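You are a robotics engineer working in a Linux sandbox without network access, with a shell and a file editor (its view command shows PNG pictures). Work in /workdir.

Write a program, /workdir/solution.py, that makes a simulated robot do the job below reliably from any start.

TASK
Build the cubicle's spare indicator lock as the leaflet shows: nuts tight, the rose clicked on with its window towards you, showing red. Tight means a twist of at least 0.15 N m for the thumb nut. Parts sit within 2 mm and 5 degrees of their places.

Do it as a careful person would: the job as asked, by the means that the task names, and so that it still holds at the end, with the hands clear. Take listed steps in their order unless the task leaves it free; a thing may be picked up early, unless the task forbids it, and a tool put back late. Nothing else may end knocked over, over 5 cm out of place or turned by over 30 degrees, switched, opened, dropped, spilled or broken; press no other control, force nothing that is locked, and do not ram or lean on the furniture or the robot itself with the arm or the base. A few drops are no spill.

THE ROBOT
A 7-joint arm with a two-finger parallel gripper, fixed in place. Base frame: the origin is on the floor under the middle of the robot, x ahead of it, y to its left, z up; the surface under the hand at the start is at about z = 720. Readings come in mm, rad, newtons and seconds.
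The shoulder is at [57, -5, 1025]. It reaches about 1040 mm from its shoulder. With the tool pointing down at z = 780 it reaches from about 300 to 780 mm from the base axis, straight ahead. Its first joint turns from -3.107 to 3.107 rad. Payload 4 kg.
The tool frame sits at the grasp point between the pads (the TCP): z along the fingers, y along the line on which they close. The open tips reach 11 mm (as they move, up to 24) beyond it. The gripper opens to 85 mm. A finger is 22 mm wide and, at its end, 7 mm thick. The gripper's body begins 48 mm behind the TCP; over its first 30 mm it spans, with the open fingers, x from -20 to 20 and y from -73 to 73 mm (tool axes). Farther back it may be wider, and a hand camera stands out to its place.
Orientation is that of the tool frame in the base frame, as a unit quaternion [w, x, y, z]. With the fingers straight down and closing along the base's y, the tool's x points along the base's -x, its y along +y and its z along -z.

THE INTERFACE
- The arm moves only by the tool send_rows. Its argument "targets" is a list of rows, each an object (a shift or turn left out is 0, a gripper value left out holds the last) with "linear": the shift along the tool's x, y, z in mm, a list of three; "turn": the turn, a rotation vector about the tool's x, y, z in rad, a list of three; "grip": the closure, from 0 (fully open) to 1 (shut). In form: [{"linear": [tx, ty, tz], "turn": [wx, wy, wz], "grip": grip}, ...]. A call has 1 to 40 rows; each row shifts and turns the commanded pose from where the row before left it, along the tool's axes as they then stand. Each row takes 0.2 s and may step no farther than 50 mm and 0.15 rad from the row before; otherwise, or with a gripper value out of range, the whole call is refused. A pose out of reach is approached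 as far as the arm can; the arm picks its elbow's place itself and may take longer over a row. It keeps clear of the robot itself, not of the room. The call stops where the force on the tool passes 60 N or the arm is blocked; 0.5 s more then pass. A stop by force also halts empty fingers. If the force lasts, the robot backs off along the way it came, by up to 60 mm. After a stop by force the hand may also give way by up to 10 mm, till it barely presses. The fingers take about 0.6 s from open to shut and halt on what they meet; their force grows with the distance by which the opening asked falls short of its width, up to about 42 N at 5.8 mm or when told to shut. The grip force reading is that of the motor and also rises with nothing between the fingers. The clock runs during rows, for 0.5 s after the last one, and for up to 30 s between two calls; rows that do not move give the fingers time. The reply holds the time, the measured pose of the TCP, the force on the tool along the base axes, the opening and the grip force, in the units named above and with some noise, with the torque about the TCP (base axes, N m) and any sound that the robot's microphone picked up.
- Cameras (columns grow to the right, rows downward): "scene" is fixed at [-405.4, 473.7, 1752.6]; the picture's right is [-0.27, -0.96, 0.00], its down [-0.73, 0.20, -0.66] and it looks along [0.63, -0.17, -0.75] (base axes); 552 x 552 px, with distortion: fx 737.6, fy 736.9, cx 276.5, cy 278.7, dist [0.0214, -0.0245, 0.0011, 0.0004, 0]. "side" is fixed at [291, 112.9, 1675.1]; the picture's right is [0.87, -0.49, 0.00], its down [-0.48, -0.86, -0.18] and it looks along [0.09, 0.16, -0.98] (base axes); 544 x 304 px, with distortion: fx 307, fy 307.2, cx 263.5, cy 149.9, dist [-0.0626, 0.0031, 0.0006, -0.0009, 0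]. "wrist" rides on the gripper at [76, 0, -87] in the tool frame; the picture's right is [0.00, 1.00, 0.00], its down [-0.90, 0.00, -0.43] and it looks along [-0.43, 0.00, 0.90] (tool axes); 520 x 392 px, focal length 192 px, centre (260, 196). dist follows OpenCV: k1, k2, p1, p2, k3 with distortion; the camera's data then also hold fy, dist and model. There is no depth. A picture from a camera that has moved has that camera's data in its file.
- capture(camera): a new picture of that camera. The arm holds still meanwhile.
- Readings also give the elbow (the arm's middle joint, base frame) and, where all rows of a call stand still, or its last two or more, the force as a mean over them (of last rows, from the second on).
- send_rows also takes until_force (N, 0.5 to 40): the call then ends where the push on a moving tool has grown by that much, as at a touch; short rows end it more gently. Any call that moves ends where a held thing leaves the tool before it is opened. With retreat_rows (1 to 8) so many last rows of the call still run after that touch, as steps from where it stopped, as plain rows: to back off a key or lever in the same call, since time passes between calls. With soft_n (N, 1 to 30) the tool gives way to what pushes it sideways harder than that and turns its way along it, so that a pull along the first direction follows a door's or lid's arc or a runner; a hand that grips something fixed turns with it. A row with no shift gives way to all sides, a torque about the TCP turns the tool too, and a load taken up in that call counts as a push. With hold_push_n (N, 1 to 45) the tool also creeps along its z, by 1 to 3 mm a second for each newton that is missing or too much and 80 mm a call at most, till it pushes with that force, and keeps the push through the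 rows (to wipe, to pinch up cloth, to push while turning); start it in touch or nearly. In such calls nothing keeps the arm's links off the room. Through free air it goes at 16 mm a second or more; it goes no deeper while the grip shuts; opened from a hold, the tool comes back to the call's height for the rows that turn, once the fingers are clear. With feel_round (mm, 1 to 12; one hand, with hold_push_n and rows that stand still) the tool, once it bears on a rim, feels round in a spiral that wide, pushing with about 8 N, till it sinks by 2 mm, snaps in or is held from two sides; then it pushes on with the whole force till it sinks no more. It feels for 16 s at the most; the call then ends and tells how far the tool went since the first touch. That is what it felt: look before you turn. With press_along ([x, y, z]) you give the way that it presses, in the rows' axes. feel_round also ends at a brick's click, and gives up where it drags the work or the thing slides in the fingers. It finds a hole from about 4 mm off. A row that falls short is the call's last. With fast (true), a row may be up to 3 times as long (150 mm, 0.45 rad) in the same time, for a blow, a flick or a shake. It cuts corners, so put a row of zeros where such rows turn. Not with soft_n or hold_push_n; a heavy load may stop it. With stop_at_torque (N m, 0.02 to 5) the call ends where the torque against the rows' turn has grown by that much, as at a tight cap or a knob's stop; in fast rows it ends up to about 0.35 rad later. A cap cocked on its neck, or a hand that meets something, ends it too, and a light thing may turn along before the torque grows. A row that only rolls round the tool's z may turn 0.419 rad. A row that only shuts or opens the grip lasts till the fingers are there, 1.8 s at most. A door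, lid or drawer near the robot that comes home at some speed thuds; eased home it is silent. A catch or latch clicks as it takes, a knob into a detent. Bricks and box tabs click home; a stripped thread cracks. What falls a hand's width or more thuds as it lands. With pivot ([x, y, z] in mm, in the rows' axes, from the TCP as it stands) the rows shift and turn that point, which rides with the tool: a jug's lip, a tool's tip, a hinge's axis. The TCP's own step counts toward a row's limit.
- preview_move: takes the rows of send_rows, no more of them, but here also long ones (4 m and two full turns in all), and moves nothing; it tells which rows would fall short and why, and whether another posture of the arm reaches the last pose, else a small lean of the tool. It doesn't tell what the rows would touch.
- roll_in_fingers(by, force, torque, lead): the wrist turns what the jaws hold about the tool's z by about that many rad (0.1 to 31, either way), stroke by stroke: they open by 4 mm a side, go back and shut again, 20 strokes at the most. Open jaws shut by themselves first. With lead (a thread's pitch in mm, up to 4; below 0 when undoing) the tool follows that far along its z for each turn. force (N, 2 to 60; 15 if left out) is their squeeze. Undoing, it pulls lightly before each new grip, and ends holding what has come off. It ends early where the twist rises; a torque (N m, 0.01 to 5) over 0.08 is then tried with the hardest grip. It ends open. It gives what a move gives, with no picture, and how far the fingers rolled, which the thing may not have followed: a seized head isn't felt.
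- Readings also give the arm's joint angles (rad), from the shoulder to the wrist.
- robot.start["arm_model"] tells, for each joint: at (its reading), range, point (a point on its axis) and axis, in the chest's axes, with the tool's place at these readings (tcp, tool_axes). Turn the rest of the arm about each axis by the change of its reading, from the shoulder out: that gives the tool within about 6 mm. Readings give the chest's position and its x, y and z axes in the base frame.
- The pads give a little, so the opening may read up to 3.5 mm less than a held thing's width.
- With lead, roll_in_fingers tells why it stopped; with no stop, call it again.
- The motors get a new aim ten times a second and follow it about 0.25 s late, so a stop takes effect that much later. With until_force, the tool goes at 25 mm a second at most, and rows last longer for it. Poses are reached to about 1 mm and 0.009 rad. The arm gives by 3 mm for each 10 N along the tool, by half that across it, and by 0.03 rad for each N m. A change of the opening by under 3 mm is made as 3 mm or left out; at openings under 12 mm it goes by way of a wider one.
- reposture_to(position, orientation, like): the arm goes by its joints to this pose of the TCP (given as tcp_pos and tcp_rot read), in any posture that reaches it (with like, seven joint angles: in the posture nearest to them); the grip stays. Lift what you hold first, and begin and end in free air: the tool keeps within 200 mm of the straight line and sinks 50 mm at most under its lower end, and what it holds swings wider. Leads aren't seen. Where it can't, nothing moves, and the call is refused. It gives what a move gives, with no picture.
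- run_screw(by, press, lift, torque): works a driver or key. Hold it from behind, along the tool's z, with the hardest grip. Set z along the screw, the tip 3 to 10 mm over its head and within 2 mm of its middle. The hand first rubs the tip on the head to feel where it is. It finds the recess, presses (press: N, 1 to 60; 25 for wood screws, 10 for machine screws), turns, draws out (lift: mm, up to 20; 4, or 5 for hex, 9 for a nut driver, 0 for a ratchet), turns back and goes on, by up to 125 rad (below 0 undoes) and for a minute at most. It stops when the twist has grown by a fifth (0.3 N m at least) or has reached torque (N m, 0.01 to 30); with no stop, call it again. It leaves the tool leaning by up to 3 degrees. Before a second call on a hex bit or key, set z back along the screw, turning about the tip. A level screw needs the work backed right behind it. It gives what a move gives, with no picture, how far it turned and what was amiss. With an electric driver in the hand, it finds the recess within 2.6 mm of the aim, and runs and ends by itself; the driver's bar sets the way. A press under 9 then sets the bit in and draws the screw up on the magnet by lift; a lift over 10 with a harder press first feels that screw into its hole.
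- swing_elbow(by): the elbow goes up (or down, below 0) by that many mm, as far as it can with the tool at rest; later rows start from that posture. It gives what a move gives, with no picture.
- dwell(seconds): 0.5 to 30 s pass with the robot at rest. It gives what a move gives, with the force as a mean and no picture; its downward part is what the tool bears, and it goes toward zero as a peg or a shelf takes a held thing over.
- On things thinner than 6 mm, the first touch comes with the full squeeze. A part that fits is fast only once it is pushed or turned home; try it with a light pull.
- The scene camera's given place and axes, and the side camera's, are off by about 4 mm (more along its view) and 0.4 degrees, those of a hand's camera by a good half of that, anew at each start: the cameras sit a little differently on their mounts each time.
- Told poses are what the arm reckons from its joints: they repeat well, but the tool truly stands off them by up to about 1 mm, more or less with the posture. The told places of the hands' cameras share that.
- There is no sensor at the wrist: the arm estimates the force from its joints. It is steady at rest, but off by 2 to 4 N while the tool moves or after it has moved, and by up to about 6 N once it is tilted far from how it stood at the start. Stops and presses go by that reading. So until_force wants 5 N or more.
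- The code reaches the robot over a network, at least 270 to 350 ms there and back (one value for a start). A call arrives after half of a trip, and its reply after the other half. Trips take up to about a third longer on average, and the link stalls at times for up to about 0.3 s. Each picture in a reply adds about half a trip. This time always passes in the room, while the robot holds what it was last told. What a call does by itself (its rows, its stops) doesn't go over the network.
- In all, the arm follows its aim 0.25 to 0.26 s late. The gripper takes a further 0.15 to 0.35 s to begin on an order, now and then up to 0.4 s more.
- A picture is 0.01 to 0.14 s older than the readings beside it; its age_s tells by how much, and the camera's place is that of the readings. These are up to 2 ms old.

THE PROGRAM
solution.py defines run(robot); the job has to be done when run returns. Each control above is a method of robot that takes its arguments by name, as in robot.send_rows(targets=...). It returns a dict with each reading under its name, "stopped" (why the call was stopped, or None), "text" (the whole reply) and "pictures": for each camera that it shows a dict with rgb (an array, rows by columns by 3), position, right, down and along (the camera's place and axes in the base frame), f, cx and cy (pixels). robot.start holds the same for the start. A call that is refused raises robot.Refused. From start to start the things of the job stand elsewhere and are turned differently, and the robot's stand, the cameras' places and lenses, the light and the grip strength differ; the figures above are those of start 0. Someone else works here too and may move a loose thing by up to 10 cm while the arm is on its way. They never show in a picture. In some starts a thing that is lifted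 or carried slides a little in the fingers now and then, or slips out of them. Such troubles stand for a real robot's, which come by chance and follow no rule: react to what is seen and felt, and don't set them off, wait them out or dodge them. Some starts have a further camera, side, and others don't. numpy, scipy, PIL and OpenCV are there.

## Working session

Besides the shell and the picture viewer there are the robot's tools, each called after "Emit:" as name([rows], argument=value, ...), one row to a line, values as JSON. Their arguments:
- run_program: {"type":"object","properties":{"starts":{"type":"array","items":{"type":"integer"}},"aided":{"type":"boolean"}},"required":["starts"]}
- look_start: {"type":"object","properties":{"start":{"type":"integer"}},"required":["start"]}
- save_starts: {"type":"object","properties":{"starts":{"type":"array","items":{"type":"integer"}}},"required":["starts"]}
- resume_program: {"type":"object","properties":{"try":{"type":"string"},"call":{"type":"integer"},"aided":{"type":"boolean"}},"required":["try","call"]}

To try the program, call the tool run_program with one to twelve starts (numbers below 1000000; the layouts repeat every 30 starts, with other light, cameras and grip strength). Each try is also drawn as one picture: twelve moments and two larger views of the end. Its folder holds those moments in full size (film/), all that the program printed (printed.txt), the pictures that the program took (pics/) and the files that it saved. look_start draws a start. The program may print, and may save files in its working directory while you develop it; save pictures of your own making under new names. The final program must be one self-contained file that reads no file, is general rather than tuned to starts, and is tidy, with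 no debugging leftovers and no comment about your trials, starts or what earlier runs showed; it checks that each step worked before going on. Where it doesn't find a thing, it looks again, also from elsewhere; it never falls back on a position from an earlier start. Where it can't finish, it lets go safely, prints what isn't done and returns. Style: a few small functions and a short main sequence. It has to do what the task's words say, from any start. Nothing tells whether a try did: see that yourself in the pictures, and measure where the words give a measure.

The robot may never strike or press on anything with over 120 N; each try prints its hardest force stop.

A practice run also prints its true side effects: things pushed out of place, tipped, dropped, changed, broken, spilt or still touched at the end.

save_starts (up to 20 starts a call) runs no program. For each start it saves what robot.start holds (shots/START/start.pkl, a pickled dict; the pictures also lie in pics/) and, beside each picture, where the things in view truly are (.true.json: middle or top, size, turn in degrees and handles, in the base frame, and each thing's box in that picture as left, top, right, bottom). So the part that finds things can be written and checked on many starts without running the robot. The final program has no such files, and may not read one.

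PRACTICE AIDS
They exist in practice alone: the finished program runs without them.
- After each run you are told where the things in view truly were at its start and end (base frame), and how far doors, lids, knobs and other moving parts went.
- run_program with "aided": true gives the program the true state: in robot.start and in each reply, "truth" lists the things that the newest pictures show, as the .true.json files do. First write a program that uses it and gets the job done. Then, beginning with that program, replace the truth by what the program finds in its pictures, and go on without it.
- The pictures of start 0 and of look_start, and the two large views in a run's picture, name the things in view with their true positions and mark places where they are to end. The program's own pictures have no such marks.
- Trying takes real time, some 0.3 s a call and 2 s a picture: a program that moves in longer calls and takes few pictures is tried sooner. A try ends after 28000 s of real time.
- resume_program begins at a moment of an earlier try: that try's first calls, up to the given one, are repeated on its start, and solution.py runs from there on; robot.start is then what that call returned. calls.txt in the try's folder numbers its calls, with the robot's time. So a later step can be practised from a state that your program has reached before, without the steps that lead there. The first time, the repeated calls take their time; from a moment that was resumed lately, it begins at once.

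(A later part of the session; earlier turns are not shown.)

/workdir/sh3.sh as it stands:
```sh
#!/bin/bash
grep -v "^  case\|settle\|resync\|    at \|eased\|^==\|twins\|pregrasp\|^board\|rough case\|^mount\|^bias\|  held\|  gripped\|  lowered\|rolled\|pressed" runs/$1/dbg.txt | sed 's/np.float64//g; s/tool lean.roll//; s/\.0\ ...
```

```bash
cd /workdir; sort -n mem.txt | tail -1; awk '/left the tool/{p=1} p' runs/025_start141/dbg.txt | grep -v "settle\|^  case\|twins\|^board" | sed 's/np.float64//g; s/tool lean.roll//; s/\.0\([],]\)/\1/g; s/, / /g' | cut -c1-150 | head -50; for s in 156 176; do grep -B8 "met something" runs/025_start$s/dbg.txt | grep -v "settle\|^  case\|twins\|^board" | sed 's/np.float64//g; s/tool lean.roll//; s/\.0\([],]\)/\1/g; s/, / /g' | cut -c1-150; done
```

```text
2978
   !call 111 send_rows 321.6 [507 472.6 819] 0.0 stopped in row 11: the held thing left the tool []
Trouble: the move ended early: stopped in row 11: the held thing left the tool; the commanded pose is now the measured one.
== ['latch bar'] t 325.3 call 113
  find latch bar 1 0.11 [-83.5 31.4 -1.3 0.2 0.1 -99.1]
  find latch bar 2 0.44 [-83.6 31.6 11.3 2.3 1.2 77.6]
  sits latch bar [1.1 0.2 -5.3 0.3 -0.6 -0.8] 0.07 0.06
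  examine latch bar 0.42 [-83 31.2 11 0 -0.3 77.4]
  plan latch bar cost 0.78 seats True room 0.9 w 15.8 grasp [-9.   0.  30.1] lean 0  [[0 -16] [0 -84]]
  pregrasp [-0.6 -0.1 0 0 0.1 -0.1] 0.53
Trouble: the fingers met something beside the latch bar.
== ['latch bar'] t 447.4 call 150
  sits latch bar [-1.2 1.4 6.5 -0.6 1.5 3.6] 0.06 0.06
  examine latch bar 0.47 [-82.8 31.6 11.3 -0.4 -0.7 77.5]
  plan latch bar cost 1.09 seats True room 0.6 w 15.8 grasp [-9.   0.  30.1] lean 0  [[0 164] [0 96]]
  pregrasp [-0.1 0.4 -0 0 -0 -0.1] 0.43
Trouble: the fingers met something beside the latch bar.
== ['latch bar'] t 502.0 call 166
  sits latch bar [-0.1 -0.3 -6.7 0.4 -0.4 -0.9] 0.05 0.05
  examine latch bar 0.43 [-83.1 31.6 11.4 0.5 -0.8 77.5]
  plan latch bar cost 1.29 seats True room 0.8 w 15.8 grasp [-9.   0.  30.1] lean 0  [[0 -16] [0 -84]]
  pregrasp [-0.4 0.1 0 -0 0 -0] 0.38
Trouble: the fingers met something beside the latch bar.
== ['latch bar'] t 544.5 call 180
  sits latch bar [-0.8 0.8 -7.9 -0.3 4.1 2.1] 0.06 0.06
  examine latch bar 0.5 [-82.9 31.5 11.5 0.2 -0.5 77.4]
  plan latch bar cost 1.60 seats True room 0.5 w 15.8 grasp [-9.   0.  30.1] lean 0  [[0 164] [0 96]]
  pregrasp [0.2 0.2 -0 0 -0 -0.3] 0.35
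Trouble: the fingers met something beside the latch bar.
== ['latch bar'] t 598.4 call 196
  sits latch bar [0.7 0.9 -7.2 0.1 -1.1 2.3] 0.05 0.05
  examine latch bar 0.42 [-82.8 31.8 11.4 -0.1 -0.5 77.2]
  plan latch bar cost 1.83 seats True room 0.6 w 15.8 grasp [-9.   0.  30.1] lean 0  [[0 -17] [0 -84]]
  pregrasp [-0.3 -0.1 -0 0 -0 -0.4] 0.39
Trouble: the fingers met something beside the latch bar.
Not fitted: latch bar cover left nut right nut disc rose.
== ['crank hub'] t 170.8 call 66
  examine crank hub 0.44 [5.3 -145.6 0.3 95 18.3 -0.9]
  plan crank hub cost 13.56 seats False room 4.7 w 15.6 grasp [-5.9 22.1 17. ] lean 95  [[4 10] [4 -12]]
  pregrasp [-0 0.2 -0 -0 0 0.6] 0.4
Trouble: the fingers met something beside the crank hub.
== ['crank hub'] t 238.0 call 80
  examine crank hub 0.5 [5.6 -145.1 0.6 95.5 18.1 -0.5]
  plan crank hub cost 13.93 seats False room 4.6 w 15.6 grasp [-5.9 22.1 17. ] lean 95  [[4 -170] [4 -130]]
  pregrasp [-0.1 0.1 0 -0 -0 0] 0.44
Trouble: the fingers met something beside the crank hub.
== ['crank hub'] t 172.0 call 62
  examine crank hub 0.41 [-151.2 -149.2 0.9 95.5 25.3 7.3]
  plan crank hub cost 13.60 seats False room 3.9 w 15.6 grasp [-5.9 22.1 17. ] lean 95  [[6 19] [6 17]]
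  pregrasp [0.3 0.1 -0 0 0 0.3] 0.4
Trouble: the fingers met something beside the crank hub.
```

```bash
cd /workdir && for d in runs/025_start*; do echo "$d $(grep -c 'heard: snap' $d/dbg.txt) $(grep -c 'heard: pop' $d/dbg.txt) $(grep 'sits rose\|pressed 33' $d/dbg.txt | sed 's/sits rose//; s/pressed 33 {}/F/; s/None \[\]//; s/, / /g; s/  */ /g; s/0\./\./g' | tr '\n' '|')"; done | cut -c11-230
```

```text
tart141 0 0 
tart149 1 0  [.6 .5 2.0 .2 -.8 -.2] .5 .5| F [-7.2 -8.7 33.0] | [.1 .1 .8 .3 -.1 -.2] .54 .54|
tart150 1 0  [.1 .4 1.5 .2 .0 -1.8] .65 .65| F [-5.7 -8.0 32.8] | [.1 .0 .5 .4 .1 -1.7] .64 .64|
tart152 1 0  [-.1 .4 1.5 -.0 -.2 .1] .67 .67| F [-11.9 -8.5 33.6] | [.0 .1 .2 .1 .0 -.2] .69 .69|
tart154 1 0  [-.1 .3 2.0 .6 -.1 -.0] .59 .59| F [-5.9 -8.7 33.5] | [-.2 -.1 .6 .9 .5 .2] .56 .56|
tart156 1 0  [.2 .1 1.5 .0 -.2 .2] .68 .68| F [-6.0 -6.7 32.1] | [-.1 .1 .6 .3 .2 -.0] .64 .64|
tart157 1 0  [.1 .3 1.5 -.3 -.2 .1] .49 .49| F [-12.3 -8.1 33.3] | [-.0 .4 .6 .7 .1 .0] .51 .51|
tart160 1 0  [-.2 .3 1.2 .1 .2 -.1] .6 .6| F [-9.1 -6.3 33.2] | [-.1 .1 .2 .2 .3 .1] .61 .61|
tart161 1 0  [-.0 .2 1.5 -.1 .0 .5] .65 .65| F [-7.6 -6.8 33.2] | [.2 .0 1.0 .3 -.1 .9] .66 .66|
tart162 1 0  [.2 .3 1.3 .1 -.3 .2] .63 .63| F [-9.1 -9.5 32.8] | [-.1 -.1 .3 .0 .3 .1] .63 .63|
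tart170 1 0  [.3 .5 1.9 .4 -.2 -.4] .64 .64| F [-5.7 -9.3 33.3] | [-.3 -.0 .4 .5 .9 -.3] .64 .64|
tart176 1 0  [.3 .5 1.8 .3 -.4 .5] .57 .57| F [-12.1 -7.8 32.8] | [.2 .3 .7 .3 -.3 .5] .57 .57|
```

```bash
cd /workdir && ls && wc -l src/*.py && cat mkfinal.sh mk.sh && cat src/a_base.py src/b_shape.py src/c_parts.py
```

```text
bars.pkl
body.py
calls.py
cmp.py
crops.py
dev.py
e1.py
e2.py
e3.py
e4.py
e5.py
edit.py
eng0.py
ex22.pkl
ex23.pkl
ex_bar.pkl
ex_block.pkl
ex_cover.pkl
ex_disc.pkl
ex_hub.pkl
ex_nut.pkl
ex_rose.pkl
exp1.py
exp2.py
exp3.py
exp4.py
exp5.py
exp6.py
f1.py
fault.py
fit6.pkl
geo.py
hubfit.py
hue.pkl
lib.py
lib0.py
mem.txt
mk.sh
mkex.py
mkfinal.sh
mkresume.py
mont.py
mounts.pkl
o1.txt
o2.txt
ortho.py
pics
rolls.py
runs
seats.py
sh2.sh
sh3.sh
shots
show.sh
solution.py
src
src_015
src_016
src_021
src_021b
src_022
src_024
src_025
start0
state.py
summ.py
t1.py
t10.py
t11.py
t12.py
t13.py
t14.py
t15.py
t16.py
t17.py
t18.py
t19.py
t2.py
t20.py
t21.py
t22.py
t23.py
t24.py
t25.py
t26.py
t27.py
t28.py
t29.py
t3.py
t30.py
t30b.py
t31.py
t32.py
t33.py
t34.py
t35.py
t36.py
t37.py
t38.py
t39.py
t4.py
t40.py
t41.py
t42.py
t43.py
t44.py
t45.py
t46.py
t47.py
t48.py
t49.py
t5.py
t50.py
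t51.py
t52.py
t6.py
t7.py
t8.py
t9.py
tail.py
up.py
v
  104 src/a_base.py
  128 src/b_shape.py
  175 src/c_parts.py
  157 src/d_vision.py
  178 src/e_search.py
  160 src/f_arm.py
  259 src/g_bench.py
   69 src/h_plan.py
  245 src/i_steps.py
 1475 total
#!/bin/bash
cd /workdir; ./mk.sh /tmp/final_raw.py; grep -v '#DBG' /tmp/final_raw.py > ${1:-solution.py}; python -m pyflakes ${1:-solution.py} 2>/dev/null; python -c "import ast,sys; ast.parse(open('${1:-solution.py}').read())"; wc ${1:-solution.py}
#!/bin/bash
cd /workdir; out=$1; shift; for f in src/[a-z]_*.py "$@"; do cat $f; echo; echo; done | cat -s | awk 'BEGIN{b=0} /^$/{b++;next} {if(b>0){print ""; if($0 ~ /^(def |class |@|# ---)/ && prev !~ /^# ---/ || ($0 ~ /^[A-Z]/ && prev ~ /^ /)) print ""} b=0; print; prev=$0}' > $out
"""Assembles the cubicle's indicator lock in the leaflet's order.

Lengths are in mm, angles in rad. Poses are 4 x 4 matrices. Each part is found and measured by
matching a model of its edges to the hand camera's pictures.
"""
import copy
import re
from contextlib import suppress
from dataclasses import dataclass
from functools import cache, cached_property
from itertools import islice, product

import cv2
import numpy as np
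from numpy.linalg import inv, norm
from scipy.sparse import csr_matrix
from scipy.spatial.transform import Rotation


class Trouble(Exception):
    """A step did not work out."""


# ---------------------------------------------------------------- poses

def spin(vector):
    return Rotation.from_rotvec(vector).as_matrix()


def spin_of(matrix):
    return Rotation.from_matrix(matrix[:3, :3]).as_rotvec()


def pose(place=(0, 0, 0), axes=np.eye(3)):
    m = np.eye(4)
    m[:3, :3], m[:3, 3] = axes, place
    return m


def shift(x=0.0, y=0.0, z=0.0):
    return pose((x, y, z))


def turn(x=0.0, y=0.0, z=0.0):
    return pose(axes=spin((x, y, z)))


def twist(six):
    return pose(six[:3], spin(six[3:]))


def twist_of(m):
    return np.r_[m[:3, 3], spin_of(m)]


def apply(m, points):
    """Maps points by a pose, or by each pose of a stack."""
    if m.ndim == 2:
        return np.asarray(points) @ m[:3, :3].T + m[:3, 3]
    return points @ m[:, :3, :3].transpose(0, 2, 1) + m[:, None, :3, 3]


def wrap(angle):
    return (angle + np.pi) % (2 * np.pi) - np.pi


def heading(m):
    return np.arctan2(m[..., 1, 0], m[..., 0, 0])


def tilt(m):
    return np.arccos(np.clip(m[..., 2, 2], -1, 1))


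def levelled(m):
    return pose(m[:3, 3]) @ turn(z=heading(m))


def apart(a, b):
    """The distance and the angle between two poses."""
    return norm((a - b)[:3, 3]), norm(spin_of(inv(a) @ b))


def blend(known, seen):
    """A pose part of the way to what a single picture shows, or all the way if that is clearly different."""
    way = twist_of(inv(known) @ seen)
    return known @ twist(way * np.clip(norm(way * (1, 1, 1, 25, 25, 25)) - 1, 0.4, 1))


def grid(*axes):
    return np.stack(np.meshgrid(*axes, indexing="ij"), -1).reshape(-1, len(axes)).astype(float)


def round_about(count):
    return np.arange(count) * 2 * np.pi / count


def second(pair):
    return pair[1]


DOWN = turn(x=np.pi)


# ---------------------------------------------------------------- shapes

GREY, BRASS, RED, BLUE, GREEN, EDGES = range(6)


class Shape:
    """Boxes and upright cylinders, with points sampled along the edges that show."""

    def __init__(self):
        self.boxes, self.cylinders, self.guards, self.spots = [], [], [], np.zeros((0, 4))
        self.points, self.tangents = np.zeros((0, 3)), np.zeros((0, 3))

    @staticmethod
    def steps(length):
        count = max(2, int(length / 1.3))
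        return (np.arange(count) + 0.5) / count

    def edge(self, points, tangents):
        self.points, self.tangents = np.vstack([self.points, points]), np.vstack([self.tangents, tangents])
        return self

    def line(self, a, b):
        way = np.subtract(b, a)
        t = self.steps(norm(way))[:, None]
        return self.edge(a + t * way, 0 * t + way / norm(way))

    def arc(self, x, y, r, z, start=0.0, span=2 * np.pi):
        a = start + span * self.steps(r * span)
        return self.edge(np.c_[x + r * np.cos(a), y + r * np.sin(a), z + 0 * a], np.c_[-np.sin(a), np.cos(a), 0 * a])

    def loop(self, corners, z):
        for a, b in zip(corners, corners[1:] + corners[:1]):
            self.line((*a, z), (*b, z))
        return self

    def rect(self, x0, x1, y0, y1, z):
        return self.loop([(x0, y0), (x1, y0), (x1, y1), (x0, y1)], z)

    def solid(self, x0, x1, y0, y1, z0, z1):
        self.boxes.append(np.sort([[x0, y0, z0], [x1, y1, z1]], axis=0))
        return self

    def box(self, x0, x1, y0, y1, z0, z1):
        for x, y in (x0, y0), (x0, y1), (x1, y0), (x1, y1):
            self.line((x, y, z0), (x, y, z1))
        return self.solid(x0, x1, y0, y1, z0, z1).rect(x0, x1, y0, y1, z0).rect(x0, x1, y0, y1, z1)

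    def rod(self, x, y, r, z0, z1):
        self.cylinders.append((x, y, r, z0, z1))
        return self

    def cylinder(self, x, y, r, z0, z1):
        return self.rod(x, y, r, z0, z1).arc(x, y, r, z0).arc(x, y, r, z1)

    def guard(self, x, y, r, z0, z1):
        """A cylinder that is in the fingers' way but hides nothing."""
        self.guards.append((x, y, r, z0, z1))
        return self

    def paint(self, colour, xs, ys, zs):
        """Notes spots within the shape at which it shows a colour."""
        self.spots = np.vstack([self.spots, grid(xs, ys, zs, [colour])])
        return self

    @cached_property
    def middle(self):
        return (self.points.min(0) + self.points.max(0)) / 2

    @cached_property
    def radius(self):
        return norm(self.points - self.middle, axis=1).max()

    @cached_property
    def centroid(self):
        cells = self.middle + grid(*[np.linspace(-1, 1, 41) * self.radius] * 3)
        return cells[self.distance(cells) < 0].mean(0)

    def outline(self, eyes, every=1):
        """Edge points and their directions, as seen from each of the eyes."""
        points, tangents = [np.tile(self.points[::every], (len(eyes), 1, 1))], [self.tangents[::every]]
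        for x, y, r, z0, z1 in self.cylinders:
            dx, dy, t = eyes[:, :1] - x, eyes[:, 1:2] - y, self.steps((z1 - z0) / every)
            for side in -1, 1:
                a = np.arctan2(dy, dx) + side * np.arccos(r / np.maximum(r, np.hypot(dx, dy))) + 0 * t
                points.append(np.stack([x + r * np.cos(a), y + r * np.sin(a), z0 + (z1 - z0) * t + 0 * a], -1))
                tangents.append(np.tile([0, 0, 1.0], (len(t), 1)))
        return np.concatenate(points, 1), np.vstack(tangents)

    def hides(self, points, eye, skin=0.06):
        """Whether a solid lies between each point and the eye."""
        ray = eye - points + 1e-7
        hidden = np.zeros(ray.shape[:-1], bool)
        for low, high in self.boxes:
            enter, leave = 0, 1
            for k in range(3):
                a, b = (low[k] + skin - points[..., k]) / ray[..., k], (high[k] - skin - points[..., k]) / ray[..., k]
                enter, leave = np.maximum(enter, np.minimum(a, b)), np.minimum(leave, np.maximum(a, b))
            hidden |= enter < leave
        flat = (ray[..., :2] ** 2).sum(-1)
        for x, y, r, z0, z1 in self.cylinders:
            q = points[..., :2] - (x, y)
            middle = -(q * ray[..., :2]).sum(-1) / flat
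            half = np.sqrt((middle ** 2 - ((q ** 2).sum(-1) - (r - skin) ** 2) / flat).clip(0))
            a, b = (z0 + skin - points[..., 2]) / ray[..., 2], (z1 - skin - points[..., 2]) / ray[..., 2]
            hidden |= (np.maximum(middle - half, np.minimum(a, b)).clip(0)
                       < np.minimum(middle + half, np.maximum(a, b)).clip(max=1))
        return hidden

    def distance(self, points):
        """From each point to the nearest solid, below zero inside."""
        gaps = [abs(points - (low + high) / 2) - (high - low) / 2 for low, high in self.boxes]
        gaps += [np.stack([norm(points[..., :2] - (x, y), axis=-1) - r,
                           abs(points[..., 2] - (z0 + z1) / 2) - (z1 - z0) / 2], -1)
                 for x, y, r, z0, z1 in self.cylinders + self.guards]
        return np.min([norm(g.clip(0), axis=-1) + g.max(-1).clip(max=0) for g in gaps], axis=0)




def clearance(points, things):
    """From each point to the nearest of the things, which are pairs of a shape and its pose."""
    least = np.full(len(points), 99.0)
    for shape, at in things:
        local = apply(inv(at), points)
        near = norm(local - shape.middle, axis=1) < shape.radius + 60
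        if near.any():
            least[near] = np.minimum(least[near], shape.distance(local[near]))
    return least
def case_shape():
    s = Shape().box(-85, 85, -43, 43, 0, 10).solid(-65, 65, -28, 28, 10, 14).solid(-65, -62.1, -28, 28, 10, 27.7)
    half = [(62.1, 8.6), (65, 8.6), (65, 28), (-65, 28)]
    s.loop(half + [(x, -y) for x, y in half[::-1]] + [(62.1, -25.1), (-62.1, -25.1), (-62.1, 25.1), (62.1, 25.1)], 27.7)
    s.cylinder(-14, 0, 10, 14, 17.8).arc(-14, 0, 6.3, 17.8)
    for k in -1, 1:
        s.solid(-65, 65, 25.1 * k, 28 * k, 10, 27.7).solid(62.1, 65, 8.6 * k, 28 * k, 10, 27.7)
        s.box(22, 28, 8.4 * k, 11.9 * k, 14, 21).rod(-36, 9 * k, 2, 14, 22)
        s.cylinder(53 * k, 16 * k, 4.5, 14, 27.9).rod(53 * k, 16 * k, 2.5, 27.9, 41)
    return s.paint(GREY, (-80, -30, 30, 80), (-38, 0, 38), [9])


def block_shape():
    s = Shape().box(-5.95, 5.95, -14.95, 14.95, 0, 12.8).box(5.7, 11.4, -2.9, 2.9, 4.4, 12.6)
    for y, z in grid((-9, 9), (0, 12.8)):
        s.arc(0, y, 2.25, z)
    for z in (4.4, 12.6) * 2:  # the tongue alone tells which way is up, so it counts threefold
        s.rect(6, 11.4, -2.9, 2.9, z)
    return s.paint(GREY, (-4, 4), (-13, -4, 4, 13), (2, 11)).paint(GREY, [9], [0], [9])


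def hub_shape():
    s = Shape().cylinder(0, 0, 5.75, 0.4, 4.2).cylinder(0, 0, 8.95, 4.2, 7.6).rod(0, 0, 7.85, 7.6, 17.7)
    s.arc(0, 0, 7.85, 7.6).rod(0, 0, 6.9, 17.7, 18.45).arc(0, 0, 7.2, 18.55).rect(-3.1, 3.1, -3.1, 3.1, 18.8)
    s.paint(BRASS, (-4.5, 4.5), (-4.5, 4.5), (6, 11, 16)).paint(BRASS, (11, 14, 18), (-2.8, 2.8), [6.3])
    return s.box(8, 20.4, -4.5, 4.5, 5, 7.7).cylinder(16.4, 0, 2.1, 7.7, 12.5)


def bar_shape():
    s = Shape().box(-22.1, 40.9, -7.8, 7.8, 0, 13).box(-41.15, -22.1, -10, 10, 9.2, 13.25)
    s.rect(-38.3, -32.2, -5.9, 5.9, 9.2).rect(-38.3, -32.2, -5.9, 5.9, 13.25)
    return s.paint(GREY, (-15, 0, 20, 38), (-5.5, 5.5), (2, 11)).paint(GREY, [-27], (-7, 7), [11])


def cover_shape():
    s = Shape().solid(-65, 65, -28, 28, 0, 2).rect(-65, 65, -28, 28, 2).arc(-14, 0, 8.5, 2)
    s.paint(GREY, (-61, -30, 0, 30, 61), (-24, 24), [1]).guard(-14, 0, 20.6, 2, 4.6)
    return s.arc(53, 16, 3, 2).arc(-53, -16, 3, 2).arc(-14, 0, 18.1, 4.6).arc(-14, 0, 20.6, 4.6)


def nut_shape():
    s = Shape().cylinder(0, 0, 10, 0, 12).arc(0, 0, 2.6, 12).arc(0, 0, 2.6, 0)
    return s.paint(BRASS, (-5.5, 5.5), (-5.5, 5.5), (2, 6, 10))


def disc_shape():
    s = Shape().cylinder(0, 0, 17, 10, 18).box(-3, 3, -3, 3, 0, 10)
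    s.line((-17, 0, 18), (17, 0, 18)).line((-17, 0, 10), (17, 0, 10))
    return s.paint(RED, (-10, 0, 10), (-10, -5), [15]).paint(BLUE, (-10, 0, 10), (5, 10), [15])


def rose_shape():
    s = Shape().cylinder(0, 0, 24, 0, 12.6).rod(0, 0, 22.5, 12.6, 14.2).arc(0, 0, 22.5, 14.2)
    s.arc(0, 0, 21, 0).paint(GREY, (-15, 15), (-15, 0, 15), (3, 12)).paint(GREY, (-6, 6), (-2, 11), (3, 12))
    s.paint(GREY, (-21.5, 21.5), [0], [6]).paint(GREY, [0], (-21.5, 21.5), [6])
    start, span = np.radians(-129), np.radians(78)
    for _ in range(3):  # the window alone tells the turn, so it counts threefold
        s.arc(0, 0, 7.6, 14.2, start, span).arc(0, 0, 16.2, 14.2, start, span)
        for a in start, start + span:
            s.line(*[(r * np.cos(a), r * np.sin(a), 14.2) for r in (7.6, 16.2)])
    return s


def board_shape():
    """The work board with its rests, and the table under it."""
    s = Shape().solid(-289, 289, -133.5, 133.5, -60, 0).rect(-288.7, 288.7, -133.3, 133.3, 0)
    s.solid(-700, 700, -180, 400, -60, -9)
    return s.solid(-60, 60, -98, -52, 0, 8).rod(-220, -65, 11.5, 0, 5).rod(145, 10, 11.5, 0, 12.5)


def tip_depth(gap):
    """How far the fingertips reach beyond the TCP at this opening."""
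    return np.sqrt(56 ** 2 - (gap / 2 - 6) ** 2) - 31.9


def finger_shape(gap):
    """What hides things from the hand camera, in the tool frame."""
    s, tip = Shape().solid(-35, 35, -45, 45, -140, -48), tip_depth(gap)
    for k in -1, 1:
        s.solid(-12, 12, k * (gap / 2 + 0.5), k * (gap / 2 + 10), tip - 40, tip + 1)
        s.solid(-21, 21, k * max(gap / 2 - 6, 8), k * (gap / 2 + 40), -70, tip - 36)
    return s


def pad_shape():
    """The edges of the wide open pads, in the tool frame."""
    s = Shape()
    for k in -1, 1:
        s.line((11, 49.3 * k, -24), (11, 49.3 * k, 8)).line((11, 44.25 * k, -24), (11, 44.25 * k, 5))
        s.line((-10.75, 42.6 * k, -24), (-10.75, 42.6 * k, 5.5)).line((-5, 42.6 * k, 11.5), (5, 42.6 * k, 11.5))
        s.line((11, 44.6 * k, -25.75), (11, 48.3 * k, -25.75)).line((11, 44.6 * k, 8.75), (11, 48.3 * k, 8.75))
    return s


@cache
def hand_points(*gaps):
    """Points on the hand and wrist, with the fingers at each of these openings, in the tool frame."""
    points = [grid((45, 70, 98), (0, 45), (-72, -100, -125)), grid((-40, 0, 40), (0, 45), (-120, -190, -260, -340))]
    for gap in gaps:
        y, tip = gap / 2, tip_depth(gap)
        points += [grid(np.linspace(-11, 11, 7), (y, y + 3.4, y + 6.8), tip - np.array([0, 3, 6, 10, 16, 24]))]
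        points += [grid((-8, 0, 8), [y + 3 + 0.4 * up], [tip - up]) for up in (13, 19, 26, 37)]
        points += [grid((-20, 0, 20), (0, 20, y + 31), (-35, -48, -78))]
    return np.vstack([np.vstack(points) * (1, side, 1) for side in (-1, 1)])


@dataclass(eq=False)
class Part:
    name: str
    shape: Shape
    seat: tuple  # where it belongs, in the case's frame
    depth: float  # from where it first meets what takes it, down to its seat
    slack: float  # how far above its seat it may be let go
    leeway: float  # a tilt from which it falls back upright
    holds: list  # for each: a frame at the point to grip, z out of the part; the width; the turns about that z
    halfway: float = 1.87  # a tilt from which it doesn't fall back upside down
    at: np.ndarray = None  # where it was last seen
    tracked: bool = False  # whether it has been followed to there since a close look
    decoys: tuple = ()  # places where a close look didn't show it
    misses: tuple = ()  # poses of the tool in which a grip on it failed
    refuge: np.ndarray = None  # where to put it down if need be
    tight: bool = False  # whether it was felt to tighten
    fitted: bool = False

    @property
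    def certain(self):
        """The likeness above which a find is trusted. Hub and nuts look much alike."""
        return 0.4 if self.shape in (HUB, NUT) else 0.3

    @cached_property
    def grasps(self):
        """Poses of the tool in the part's frame, with the widths gripped and how awkward they are."""
        leans, sides, bites = np.radians([0, 8, 15, 23, 32, 41, 50, 65, 80, 95]), (0, 2, 4, 6, 8), (5, 3, 1.5, 8, 11)
        poses, widths, costs = [], [], []
        for rank, (frame, width, yaws) in enumerate(self.holds):
            turns = frame @ np.array([turn(z=yaw) for yaw in yaws])
            for lean, side, bite in product({*leans, *-leans}, {*sides, *np.negative(sides)}, bites):
                poses += list(turns @ turn(y=lean) @ shift(side, 0, tip_depth(width) - bite) @ DOWN)
                costs += [0.5 * rank + 0.8 * abs(lean) + 0.03 * abs(side) + 0.02 * abs(bite - 5) + 0.5 * (bite < 2)] * len(yaws)
                widths += [width] * len(yaws)
        return np.array(poses), np.array(widths), np.array(costs)


def lock_parts():
    """In the leaflet's order. Seated, all are turned like the case."""
    ways, all_round = round_about(2), round_about(24)
    block = [(shift(z=10), 30, ways), (shift(2.7, 0, 10), 17.3, ways + np.pi / 2)]
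    block += [(shift(z=12.8) @ DOWN @ frame, width, yaws) for frame, width, yaws in block]
    block += [(shift(3 * k, 0, 6.4) @ turn(y=k * np.pi / 2), 12.8, ways + np.pi / 2) for k in (-1, 1)]
    hub = [(shift(z=15), 15.6, all_round), (shift(z=6) @ DOWN, 17.9, all_round)]
    bar = [(shift(-1, 0, 11), 15.8, ways), (shift(-1, 0, 2) @ DOWN, 15.8, ways)]
    bar += [(shift(7, 6.3 * k, 6.5) @ turn(x=-k * np.pi / 2), 13, ways) for k in (-1, 1)]
    cover = [(shift(x, 0, -0.5), 56, ways) for x in (0, -25, 25, -48, 48)]
    nut = [(shift(z=6.5), 20, all_round), (shift(z=5.5) @ DOWN, 20, all_round)]
    disc = [(shift(z=15), 34, all_round), (shift(z=13) @ DOWN, 34, all_round)]
    rose = [(shift(z=7), 48, all_round), (shift(z=7) @ DOWN, 48, all_round)]
    return [Part("click block", block_shape(), (-36, 0, 14), 9, 6.3, 0.3, block),
            Part("crank hub", HUB, (-14, 0, 14), 4, 1.8, 0.2, hub),
            Part("latch bar", bar_shape(), (37.75, 0, 14), 14, 4, 0.65, bar),
            Part("cover", COVER, (0, 0, 28), 14, 7, 0, cover),
            Part("left nut", NUT, (-53, -16, 36), 6, 2, 0.5, nut),
            Part("right nut", NUT, (53, 16, 36), 6, 2, 0.5, nut),
            Part("disc", DISC, (-14, 0, 23), 10, 6, 0.1, disc, 1.65),
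            Part("rose", ROSE, (-14, 0, 30), 12, 3.2, 0.5, rose, 1.15)]


CASE, HUB, COVER, NUT = case_shape(), hub_shape(), cover_shape(), nut_shape()
DISC, ROSE, BOARD, PADS = disc_shape(), rose_shape(), board_shape(), pad_shape()
LEAFLET, LEAFLET_PLACE = Shape().box(-350, 350, 0, 60, -20, 320), shift(0, 134, -9) @ turn(x=-np.pi / 6)
NUT_FLIP = shift(z=12) @ DOWN
BOARD_HEIGHT = 729
NUT_TORQUE = 0.23  # N m: well over the 0.15 asked, and under what makes the fingers slip
TOLD_MOUNT = shift(75.8, 0, -86.65) @ turn(y=-0.4447) @ turn(z=np.pi / 2)
```

```bash
cd /workdir && cat src/h_plan.py src/i_steps.py
```

```text
# ---------------------------------------------------------------- choosing how to grip and where to put

@dataclass
class Plan:
    grasp: np.ndarray  # the tool's pose in the part's frame
    width: float
    room: float  # between the fingers and the nearest thing
    goal: np.ndarray
    seats: bool  # whether the goal is the part's seat, or only a better place to take it from


def free_spots(bench, part, near):
    """A few empty places on the board, handy for the arm and near the given one."""
    spots = apply(bench.board, grid(np.arange(-240, 241, 20), np.arange(-95, 66, 20), [0]))
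    cost = abs(norm((spots - bench.arm.shoulder)[:, :2], axis=1) - 540) + 0.3 * norm(spots - near, axis=1)
    patch, chosen = grid(*[np.arange(-72, 73, 6)] * 2, [3]), []
    patch = patch[norm(patch, axis=1) < 28 + 0.7 * part.shape.radius]
    for spot in spots[np.argsort(cost)]:
        if all(norm(spot - other) > 70 for other in chosen) and clearance(spot + patch, bench.solids(part)).min() > 2.5:
            chosen.append(spot)
    return chosen[:3]


def laid_at(spot, shape, axes):
    """The pose, turned like axes, in which the shape's middle is over the spot and its lowest point on it."""
    return pose(spot - (*(axes @ shape.middle)[:2], (shape.points @ axes[2]).min()), axes)


def destinations(bench, part):
    """Sets of goals, each with a penalty: the seat, or a free spot with the part more or less righted."""
    spots, lean, shape = free_spots(bench, part, part.at[:3, 3]), tilt(part.at), part.shape
    if lean < (0.6 if shape is COVER else 0.12):
        yield [bench.seat(part) @ turn(z=yaw) for yaw in round_about(12 if shape is NUT else 1)], 0
    axis = np.cross(part.at[:3, 2], (0, 0, 1)) / (np.sin(lean) + 1e-9)
    ways = [(spin(axis * (lean - left)) @ part.at[:3, :3], penalty)
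            for left, penalty in ((0, 2.5), (part.leeway, 3), (lean, 10)) if 0 <= lean - left < 2.1]
    if lean > 2.1:  # too far over to be righted at once: it goes on its side first, heavy end down
        sides = spin((0, part.halfway, 0)) @ spin(np.outer(round_about(4), (0, 0, 1)))
        ways += [(axes, 4) for axes in sides if axes[2, :2] @ (shape.centroid - shape.middle)[:2] < 0.5]
    for axes, penalty in ways if spots and shape is not COVER else ():
        goals = [laid_at(spot, shape, yaw @ axes) for spot in spots for yaw in spin(np.outer(round_about(12), (0, 0, 1)))]
        yield [goal for goal in goals if abs(axes[2, 2]) > 0.6 or goal[:2, 2] @ goal[:2, 3] < 0], penalty


def choose_plan(bench, part):
    """The handiest grip and goal with which the hand stays clear of everything, or None."""
    strains = bench.arm.strain(part.at @ part.grasps[0])
    grasps, widths, costs, strains = (a[np.isfinite(strains)] for a in (*part.grasps, strains))
    costs, solids, options = costs + strains, bench.solids(part), []
    for miss in part.misses:
        costs += 0.5 * (norm((part.at @ grasps - miss)[:, :3, :3], axis=(1, 2)) < 0.3)
    for goals, penalty in destinations(bench, part):
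        strains = np.array([bench.arm.strain(goal @ grasps) for goal in goals])
        totals = costs + strains.min(0) + (penalty or np.where(tilt(grasps) > np.pi - 0.45, 0, np.inf))
        options += [(totals[i], i, goals[strains[:, i].argmin()], not penalty) for i in np.flatnonzero(np.isfinite(totals))]
    best, least = None, np.inf
    for cost, i, goal, seats in sorted(options, key=lambda option: option[0]):
        if cost >= least:
            break
        points = apply(grasps[i], hand_points(widths[i] + 0.8, widths[i] + 4.5))
        if part.shape.distance(points).min() > 0:
            ends = np.array([part.at, shift(z=seats * (part.slack - 0.5)) @ goal])
            room = clearance(apply(ends, points).reshape(-1, 3), solids).min()
            grazes = part.shape.distance(apply(grasps[i] @ shift(z=2), hand_points(widths[i] + 4.5, widths[i] + 10))).min() < 0.5
            cost += 0.25 * max(0, 3 - room) + 1.5 * grazes
            if room > 0.5 and cost < least:
                best, least = Plan(grasps[i], widths[i], room, goal, seats), cost
    best and dbg(f"  plan {part.name} cost {least:.2f} seats {best.seats} room {best.room:.1f} w {best.width} grasp", best.grasp[:3, 3].round(1), f"lean {180 - np.degrees(tilt(best.grasp)):.0f}", "tool lean/roll", [np.degrees(np.r_[norm(l), r]).round().tolist() for l, r in (bench.arm.lean_and_roll(m @ best.grasp) for m in (part.at, best.goal))])  #DBG
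    return best
# ---------------------------------------------------------------- the steps

def pick(bench, part, plan):
    arm, others = bench.arm, bench.things(part)
    arm.open_to(plan.width + min(10, 4.5 + plan.room))
    bench.travel(part.at @ plan.grasp @ shift(z=-30))
    views = [arm.look()]
    at = fit(views, part.shape, part.at, [3, 3, 0.05, 0.003, 0.003, 0.05], others=others, frame=plan.grasp)
    dbg("  pregrasp", f6(inv(part.at @ plan.grasp) @ at @ plan.grasp), round(likeness(views, part.shape, at, others), 2))  #DBG
    if likeness(views, part.shape, at, others) < 0.22 or apart(at @ plan.grasp, part.at @ plan.grasp)[0] > 2:
        raise Trouble(f"the {part.name} is no longer where it was")
    planned = part.at @ plan.grasp
    target = arm.reaching(planned, apply(planned, (0, 0, 18))) @ planned
    part.misses += (planned,)
    arm.settle(target @ shift(z=-16), 0.7)
    if arm.move(target, step=4, until_force=8) or (inv(target) @ arm.tool)[2, 3] < -2:
        raise Trouble(f"the fingers met something beside the {part.name}")
    arm.open_to(0)
    dbg("  gripped", arm.gap, arm.reading["finger_force"], f6(inv(planned) @ arm.tool))  #DBG
    if not -3.5 < arm.gap - plan.width < 2:
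        raise Trouble(f"the fingers did not close on the {part.name} as planned")
    if not (plan.seats and bench.over_case(part)):
        part.refuge = part.at if plan.seats else plan.goal
    along_pads = twist_of(inv(planned) @ arm.tool) * (1, 0, 1, 0, 1, 0)
    bench.load, bench.grasp = part, plan.grasp @ twist(along_pads)
    part.at, part.tight, part.misses = None, False, part.misses[:-1]
    arm.go(shift(z=20) @ arm.aim, step=8)


def measure_load(bench, view):
    """Measures how the part sits in the fingers. Returns whether it is still where it was gripped."""
    shape, guess = bench.load.shape, view.tool @ inv(bench.grasp)
    firm = fit([view], shape, guess, [1.5, 0.3, 0.05, 0.005, 0.005, 0.05], frame=bench.grasp)
    slips = [guess @ bench.grasp @ twist(way) @ inv(bench.grasp)
             for way in np.vstack([np.eye(6), -np.eye(6)])[[0, 2, 5, 6, 8, 11]] * (3, 0, 3, 0, 0, 0.15)]
    fits = [fit([view], shape, slip, [3, 0.3, 3, 0.005, 0.08, 0.15], frame=bench.grasp) for slip in slips]
    slid = max(fits, key=lambda at: agreement([view], shape, at))
    scores = [agreement([view], shape, at) for at in (firm, slid)]
    dbg("  held", bench.arm.gap, *[f"{f6(inv(view.tool) @ at @ bench.grasp)} {s:.2f}" for at, s in zip((firm, slid), scores)], true_held(bench, view))  #DBG
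    held = apart(firm, guess)[0] < 1.3 and scores[0] > max(0.14, 0.7 * scores[1])
    bench.grasp = inv(blend(guess, firm) if held else slid) @ view.tool
    return held


def lower(bench, goal, depth):
    """Takes the load straight down to the goal, or until it bears on something."""
    arm, target = bench.arm, goal @ bench.grasp
    target = arm.reaching(shift(z=depth) @ target, goal[:3, 3]) @ target
    arm.settle(shift(z=depth + 2) @ target)
    stopped = arm.move(shift(z=-3) @ target, step=1, until_force=7)
    dbg("  lowered", f6(inv(goal) @ arm.tool @ inv(bench.grasp)), arm.reading["force"], bool(stopped))  #DBG


def release(bench):
    """Opens the fingers as far as there is room, and draws them back."""
    arm, part = bench.arm, bench.load
    arm.go(arm.tool)
    part.at, bench.load = arm.tool @ inv(bench.grasp), None
    room = clearance(apply(arm.tool, hand_points(round(arm.gap) + 5) + (0, 0, -4)), bench.solids(part)).min()
    arm.open_to(arm.gap + 5 + np.clip(2 * room - 2, 0, 5))
    arm.move(arm.aim @ shift(z=-10), step=3)
    arm.go(arm.aim @ shift(z=-15), step=8)


def set_down(bench, goal):
    bench.travel(shift(z=18) @ goal @ bench.grasp)
    lower(bench, shift(z=-4) @ goal, 12)
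    release(bench)


def touch(bench, place):
    """Sets the shut fingers down on whatever is at place."""
    arm = bench.arm
    target = pose(place) @ turn(z=arm.bearing(pose(place))) @ DOWN @ shift(z=-tip_depth(0))
    target = arm.reaching(shift(z=15) @ target, place) @ target
    arm.open_to(0)
    bench.travel(shift(z=15) @ target)
    arm.settle(shift(z=15) @ target, 0.7)
    arm.move(shift(z=-6) @ target, step=1, until_force=6)


def drag_cover(bench, cover):
    """Drags the cover by its ring back onto its rest, or else over the board's end: it can't be pinched off a flat top."""
    arm, ring, downhill = bench.arm, apply(cover.at, (-14, 0, 2)), cover.at[:3, 2] * (1, 1, 0)
    x, y, _ = apply(inv(bench.board), ring)
    lane = [(x, -22), (-170, -22)] * bool(x > -170) + [(-279, max(y, 0))]
    stops = apply(bench.board, [(*stop, 0) for stop in ([(x, -75)] if y < -30 and abs(x + 14) < 50 else lane)])
    touch(bench, ring + 15 * downhill)
    arm.press(10)
    for stop in stops:
        way = (stop - apply(cover.at, (-14, 0, 2))) * (1, 1, 0)
        for _ in range(count := int(norm(way) / 25) + 1):
            cover.at = pose(way / count) @ cover.at
            if arm.press(10, way / count) > 12:
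                raise Trouble("the cover has caught on something")
    arm.go(shift(z=30) @ arm.aim, step=8)


def click_on(bench, rose):
    """Presses the rose home with the fingertips."""
    touch(bench, apply(rose.at, (0, 0, 14)))
    bench.arm.press(33)
    bench.arm.go(shift(z=25) @ bench.arm.aim, step=8)
    if not bench.arm.clicked:
        handle(bench, rose)


def centre_hub(bench):
    """Turns the held disc to and fro, which leaves the hub in the middle of the play on its stem."""
    seat = shift(z=1.5) @ bench.seat(bench.load)
    here = shift(*(bench.arm.tool @ inv(bench.grasp))[:2, 3] - seat[:2, 3]) @ seat
    for yaw in 0.11, -0.045, 0:
        target = here @ turn(z=yaw) @ bench.grasp
        bench.arm.go(bench.arm.reaching(target, here[:3, 3]) @ target)


def insert(bench, part, turned):
    """Takes the part into its seat, turned from it as given, and lets go of it there."""
    arm = bench.arm

    def height():
        dbg("    at", f6(inv(bench.seat(part) @ turned) @ arm.tool @ inv(bench.grasp)))  #DBG
        return (inv(bench.seat(part)) @ arm.tool @ inv(bench.grasp))[2, 3]
    for reach, skew in (1.5, 0), (2, 0.1), (3, -0.1):
        hover = shift(z=part.depth + 12) @ bench.seat(part) @ turned @ bench.grasp
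        arm.go(hover, step=8) if skew else bench.travel(hover)
        view = arm.look()
        if not measure_load(bench, view):
            raise Trouble(f"the {part.name} has slid in the fingers")
        bench.track_case([view], [(part.shape, view.tool @ inv(bench.grasp))])
        lower(bench, bench.seat(part) @ turned @ turn(z=skew * (part.shape is DISC)), part.depth)
        if height() > part.slack:
            arm.press(8, feel_round=reach)
        if height() < part.slack:
            if part.shape is DISC:
                centre_hub(bench)
            return release(bench)
    raise Trouble(f"the {part.name} does not go in")


def tighten(bench, part):
    """Rolls the nut down its stud until the twist rises; first back a little if it jammed before."""
    arm, place = bench.arm, apply(bench.seat(part), (0, 0, tip_depth(20) - 1))
    astride = pose(place) @ turn(z=arm.bearing(pose(place)) + 1.2) @ DOWN
    astride = arm.reaching(astride, place - (0, 0, 16)) @ astride

    def roll(by, **options):
        """Returns whether the nut stopped turning: the twist rose, or the hardest grip slipped."""
        arm.go(shift(z=18) @ astride)
        arm.settle(astride, 0.6)
        stopped = arm.call("roll_in_fingers", by=by, lead=float(np.sign(by)), **options)
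        dbg("  rolled", arm.reading.get("fingers rolled"), stopped, arm.reading["time"], arm.reading["joint angles"])  #DBG
        rolled, arm.aim = arm.reading["fingers rolled"], arm.tool
        if stopped and "twist" not in stopped:
            raise Trouble(f"turning the {part.name} ended early: {stopped}")
        arm.go(shift(z=18) @ arm.aim, step=8)
        return bool(stopped) or rolled < 0.8 * by

    arm.open_to(31)
    bench.travel(shift(z=18) @ astride)
    if part.tight:
        part.tight = False
        roll(-3, force=30, torque=0.4)
    part.tight = any(roll(15, force=20, torque=NUT_TORQUE) for _ in range(4))


def let_go(bench):
    """Puts down what the hand still holds, and takes the hand clear."""
    arm = bench.arm
    for _ in range(2):
        with suppress(Trouble):
            if bench.load and arm.gap > 5:
                set_down(bench, bench.load.refuge)
    with suppress(Trouble):
        bench.load = None
        arm.open_to(arm.gap + 5)
        arm.move(shift(z=25) @ arm.aim, step=8)
        if arm.twisted() and bench.board is not None:
            bench.go_home()


def handle(bench, part):
    """Takes the part to its seat, or to where it is easier to grip."""
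    plan = choose_plan(bench, part)
    if plan:
        pick(bench, part, plan)
        insert(bench, part, inv(bench.seat(part)) @ plan.goal) if plan.seats else set_down(bench, plan.goal)
    elif part.shape is COVER and (tilt(part.at) > 0.6 or not bench.over_case(part)):
        drag_cover(bench, part)
    else:
        raise Trouble(f"there is no way to grip the {part.name}")


def fit_part(bench, part):
    """Looks at the part and brings it a step nearer to being fitted. Returns whether it was."""
    if part.at is None or bench.case_lost:
        survey(bench, part)
    bench.arm.open_to(85)
    views = examine(bench, part)
    low = (inv(bench.seat(part)) @ part.at)[2, 3] < -4.5
    if not seated(bench, part, part.at):
        handle(bench, part)
    elif part.shape is ROSE and not bench.arm.clicked:
        click_on(bench, part)
    elif part.shape is NUT and not (part.tight and low):
        tighten(bench, part)
        if low and not part.tight:  # it slid down the stud and takes no hold, so it is upside down
            part.at = part.at @ NUT_FLIP
    else:
        part.fitted = True
        bench.track_case(views)
    return part.fitted


def find_things(bench):
    find_board(bench)
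    calibrate(bench)
    return True


def persist(tries, step, bench, *arguments):
    """Repeats a step until it is done or keeps meeting the same trouble. Returns whether it is done."""
    troubles = []
    for _ in range(tries):
        dbg("==", [a.name for a in arguments], "t", bench.arm.reading["time"], "call", bench.arm.robot.n)  #DBG
        try:
            if step(bench, *arguments):
                return True
        except Trouble as trouble:
            print(f"Trouble: {trouble}.")
            let_go(bench)
            troubles.append(str(trouble))
            if troubles[-5:] == troubles[-1:] * 5:
                break
    return False


def run(robot):
    bench = Bench(Arm(robot))
    if persist(4, find_things, bench):
        all(persist(16, fit_part, bench, part) for part in bench.parts)
        with suppress(Trouble):
            bench.go_home()
    missing = [part.name for part in bench.parts if not part.fitted]
    print(f"Not fitted: {', '.join(missing)}." if missing else "The lock is assembled.")
```

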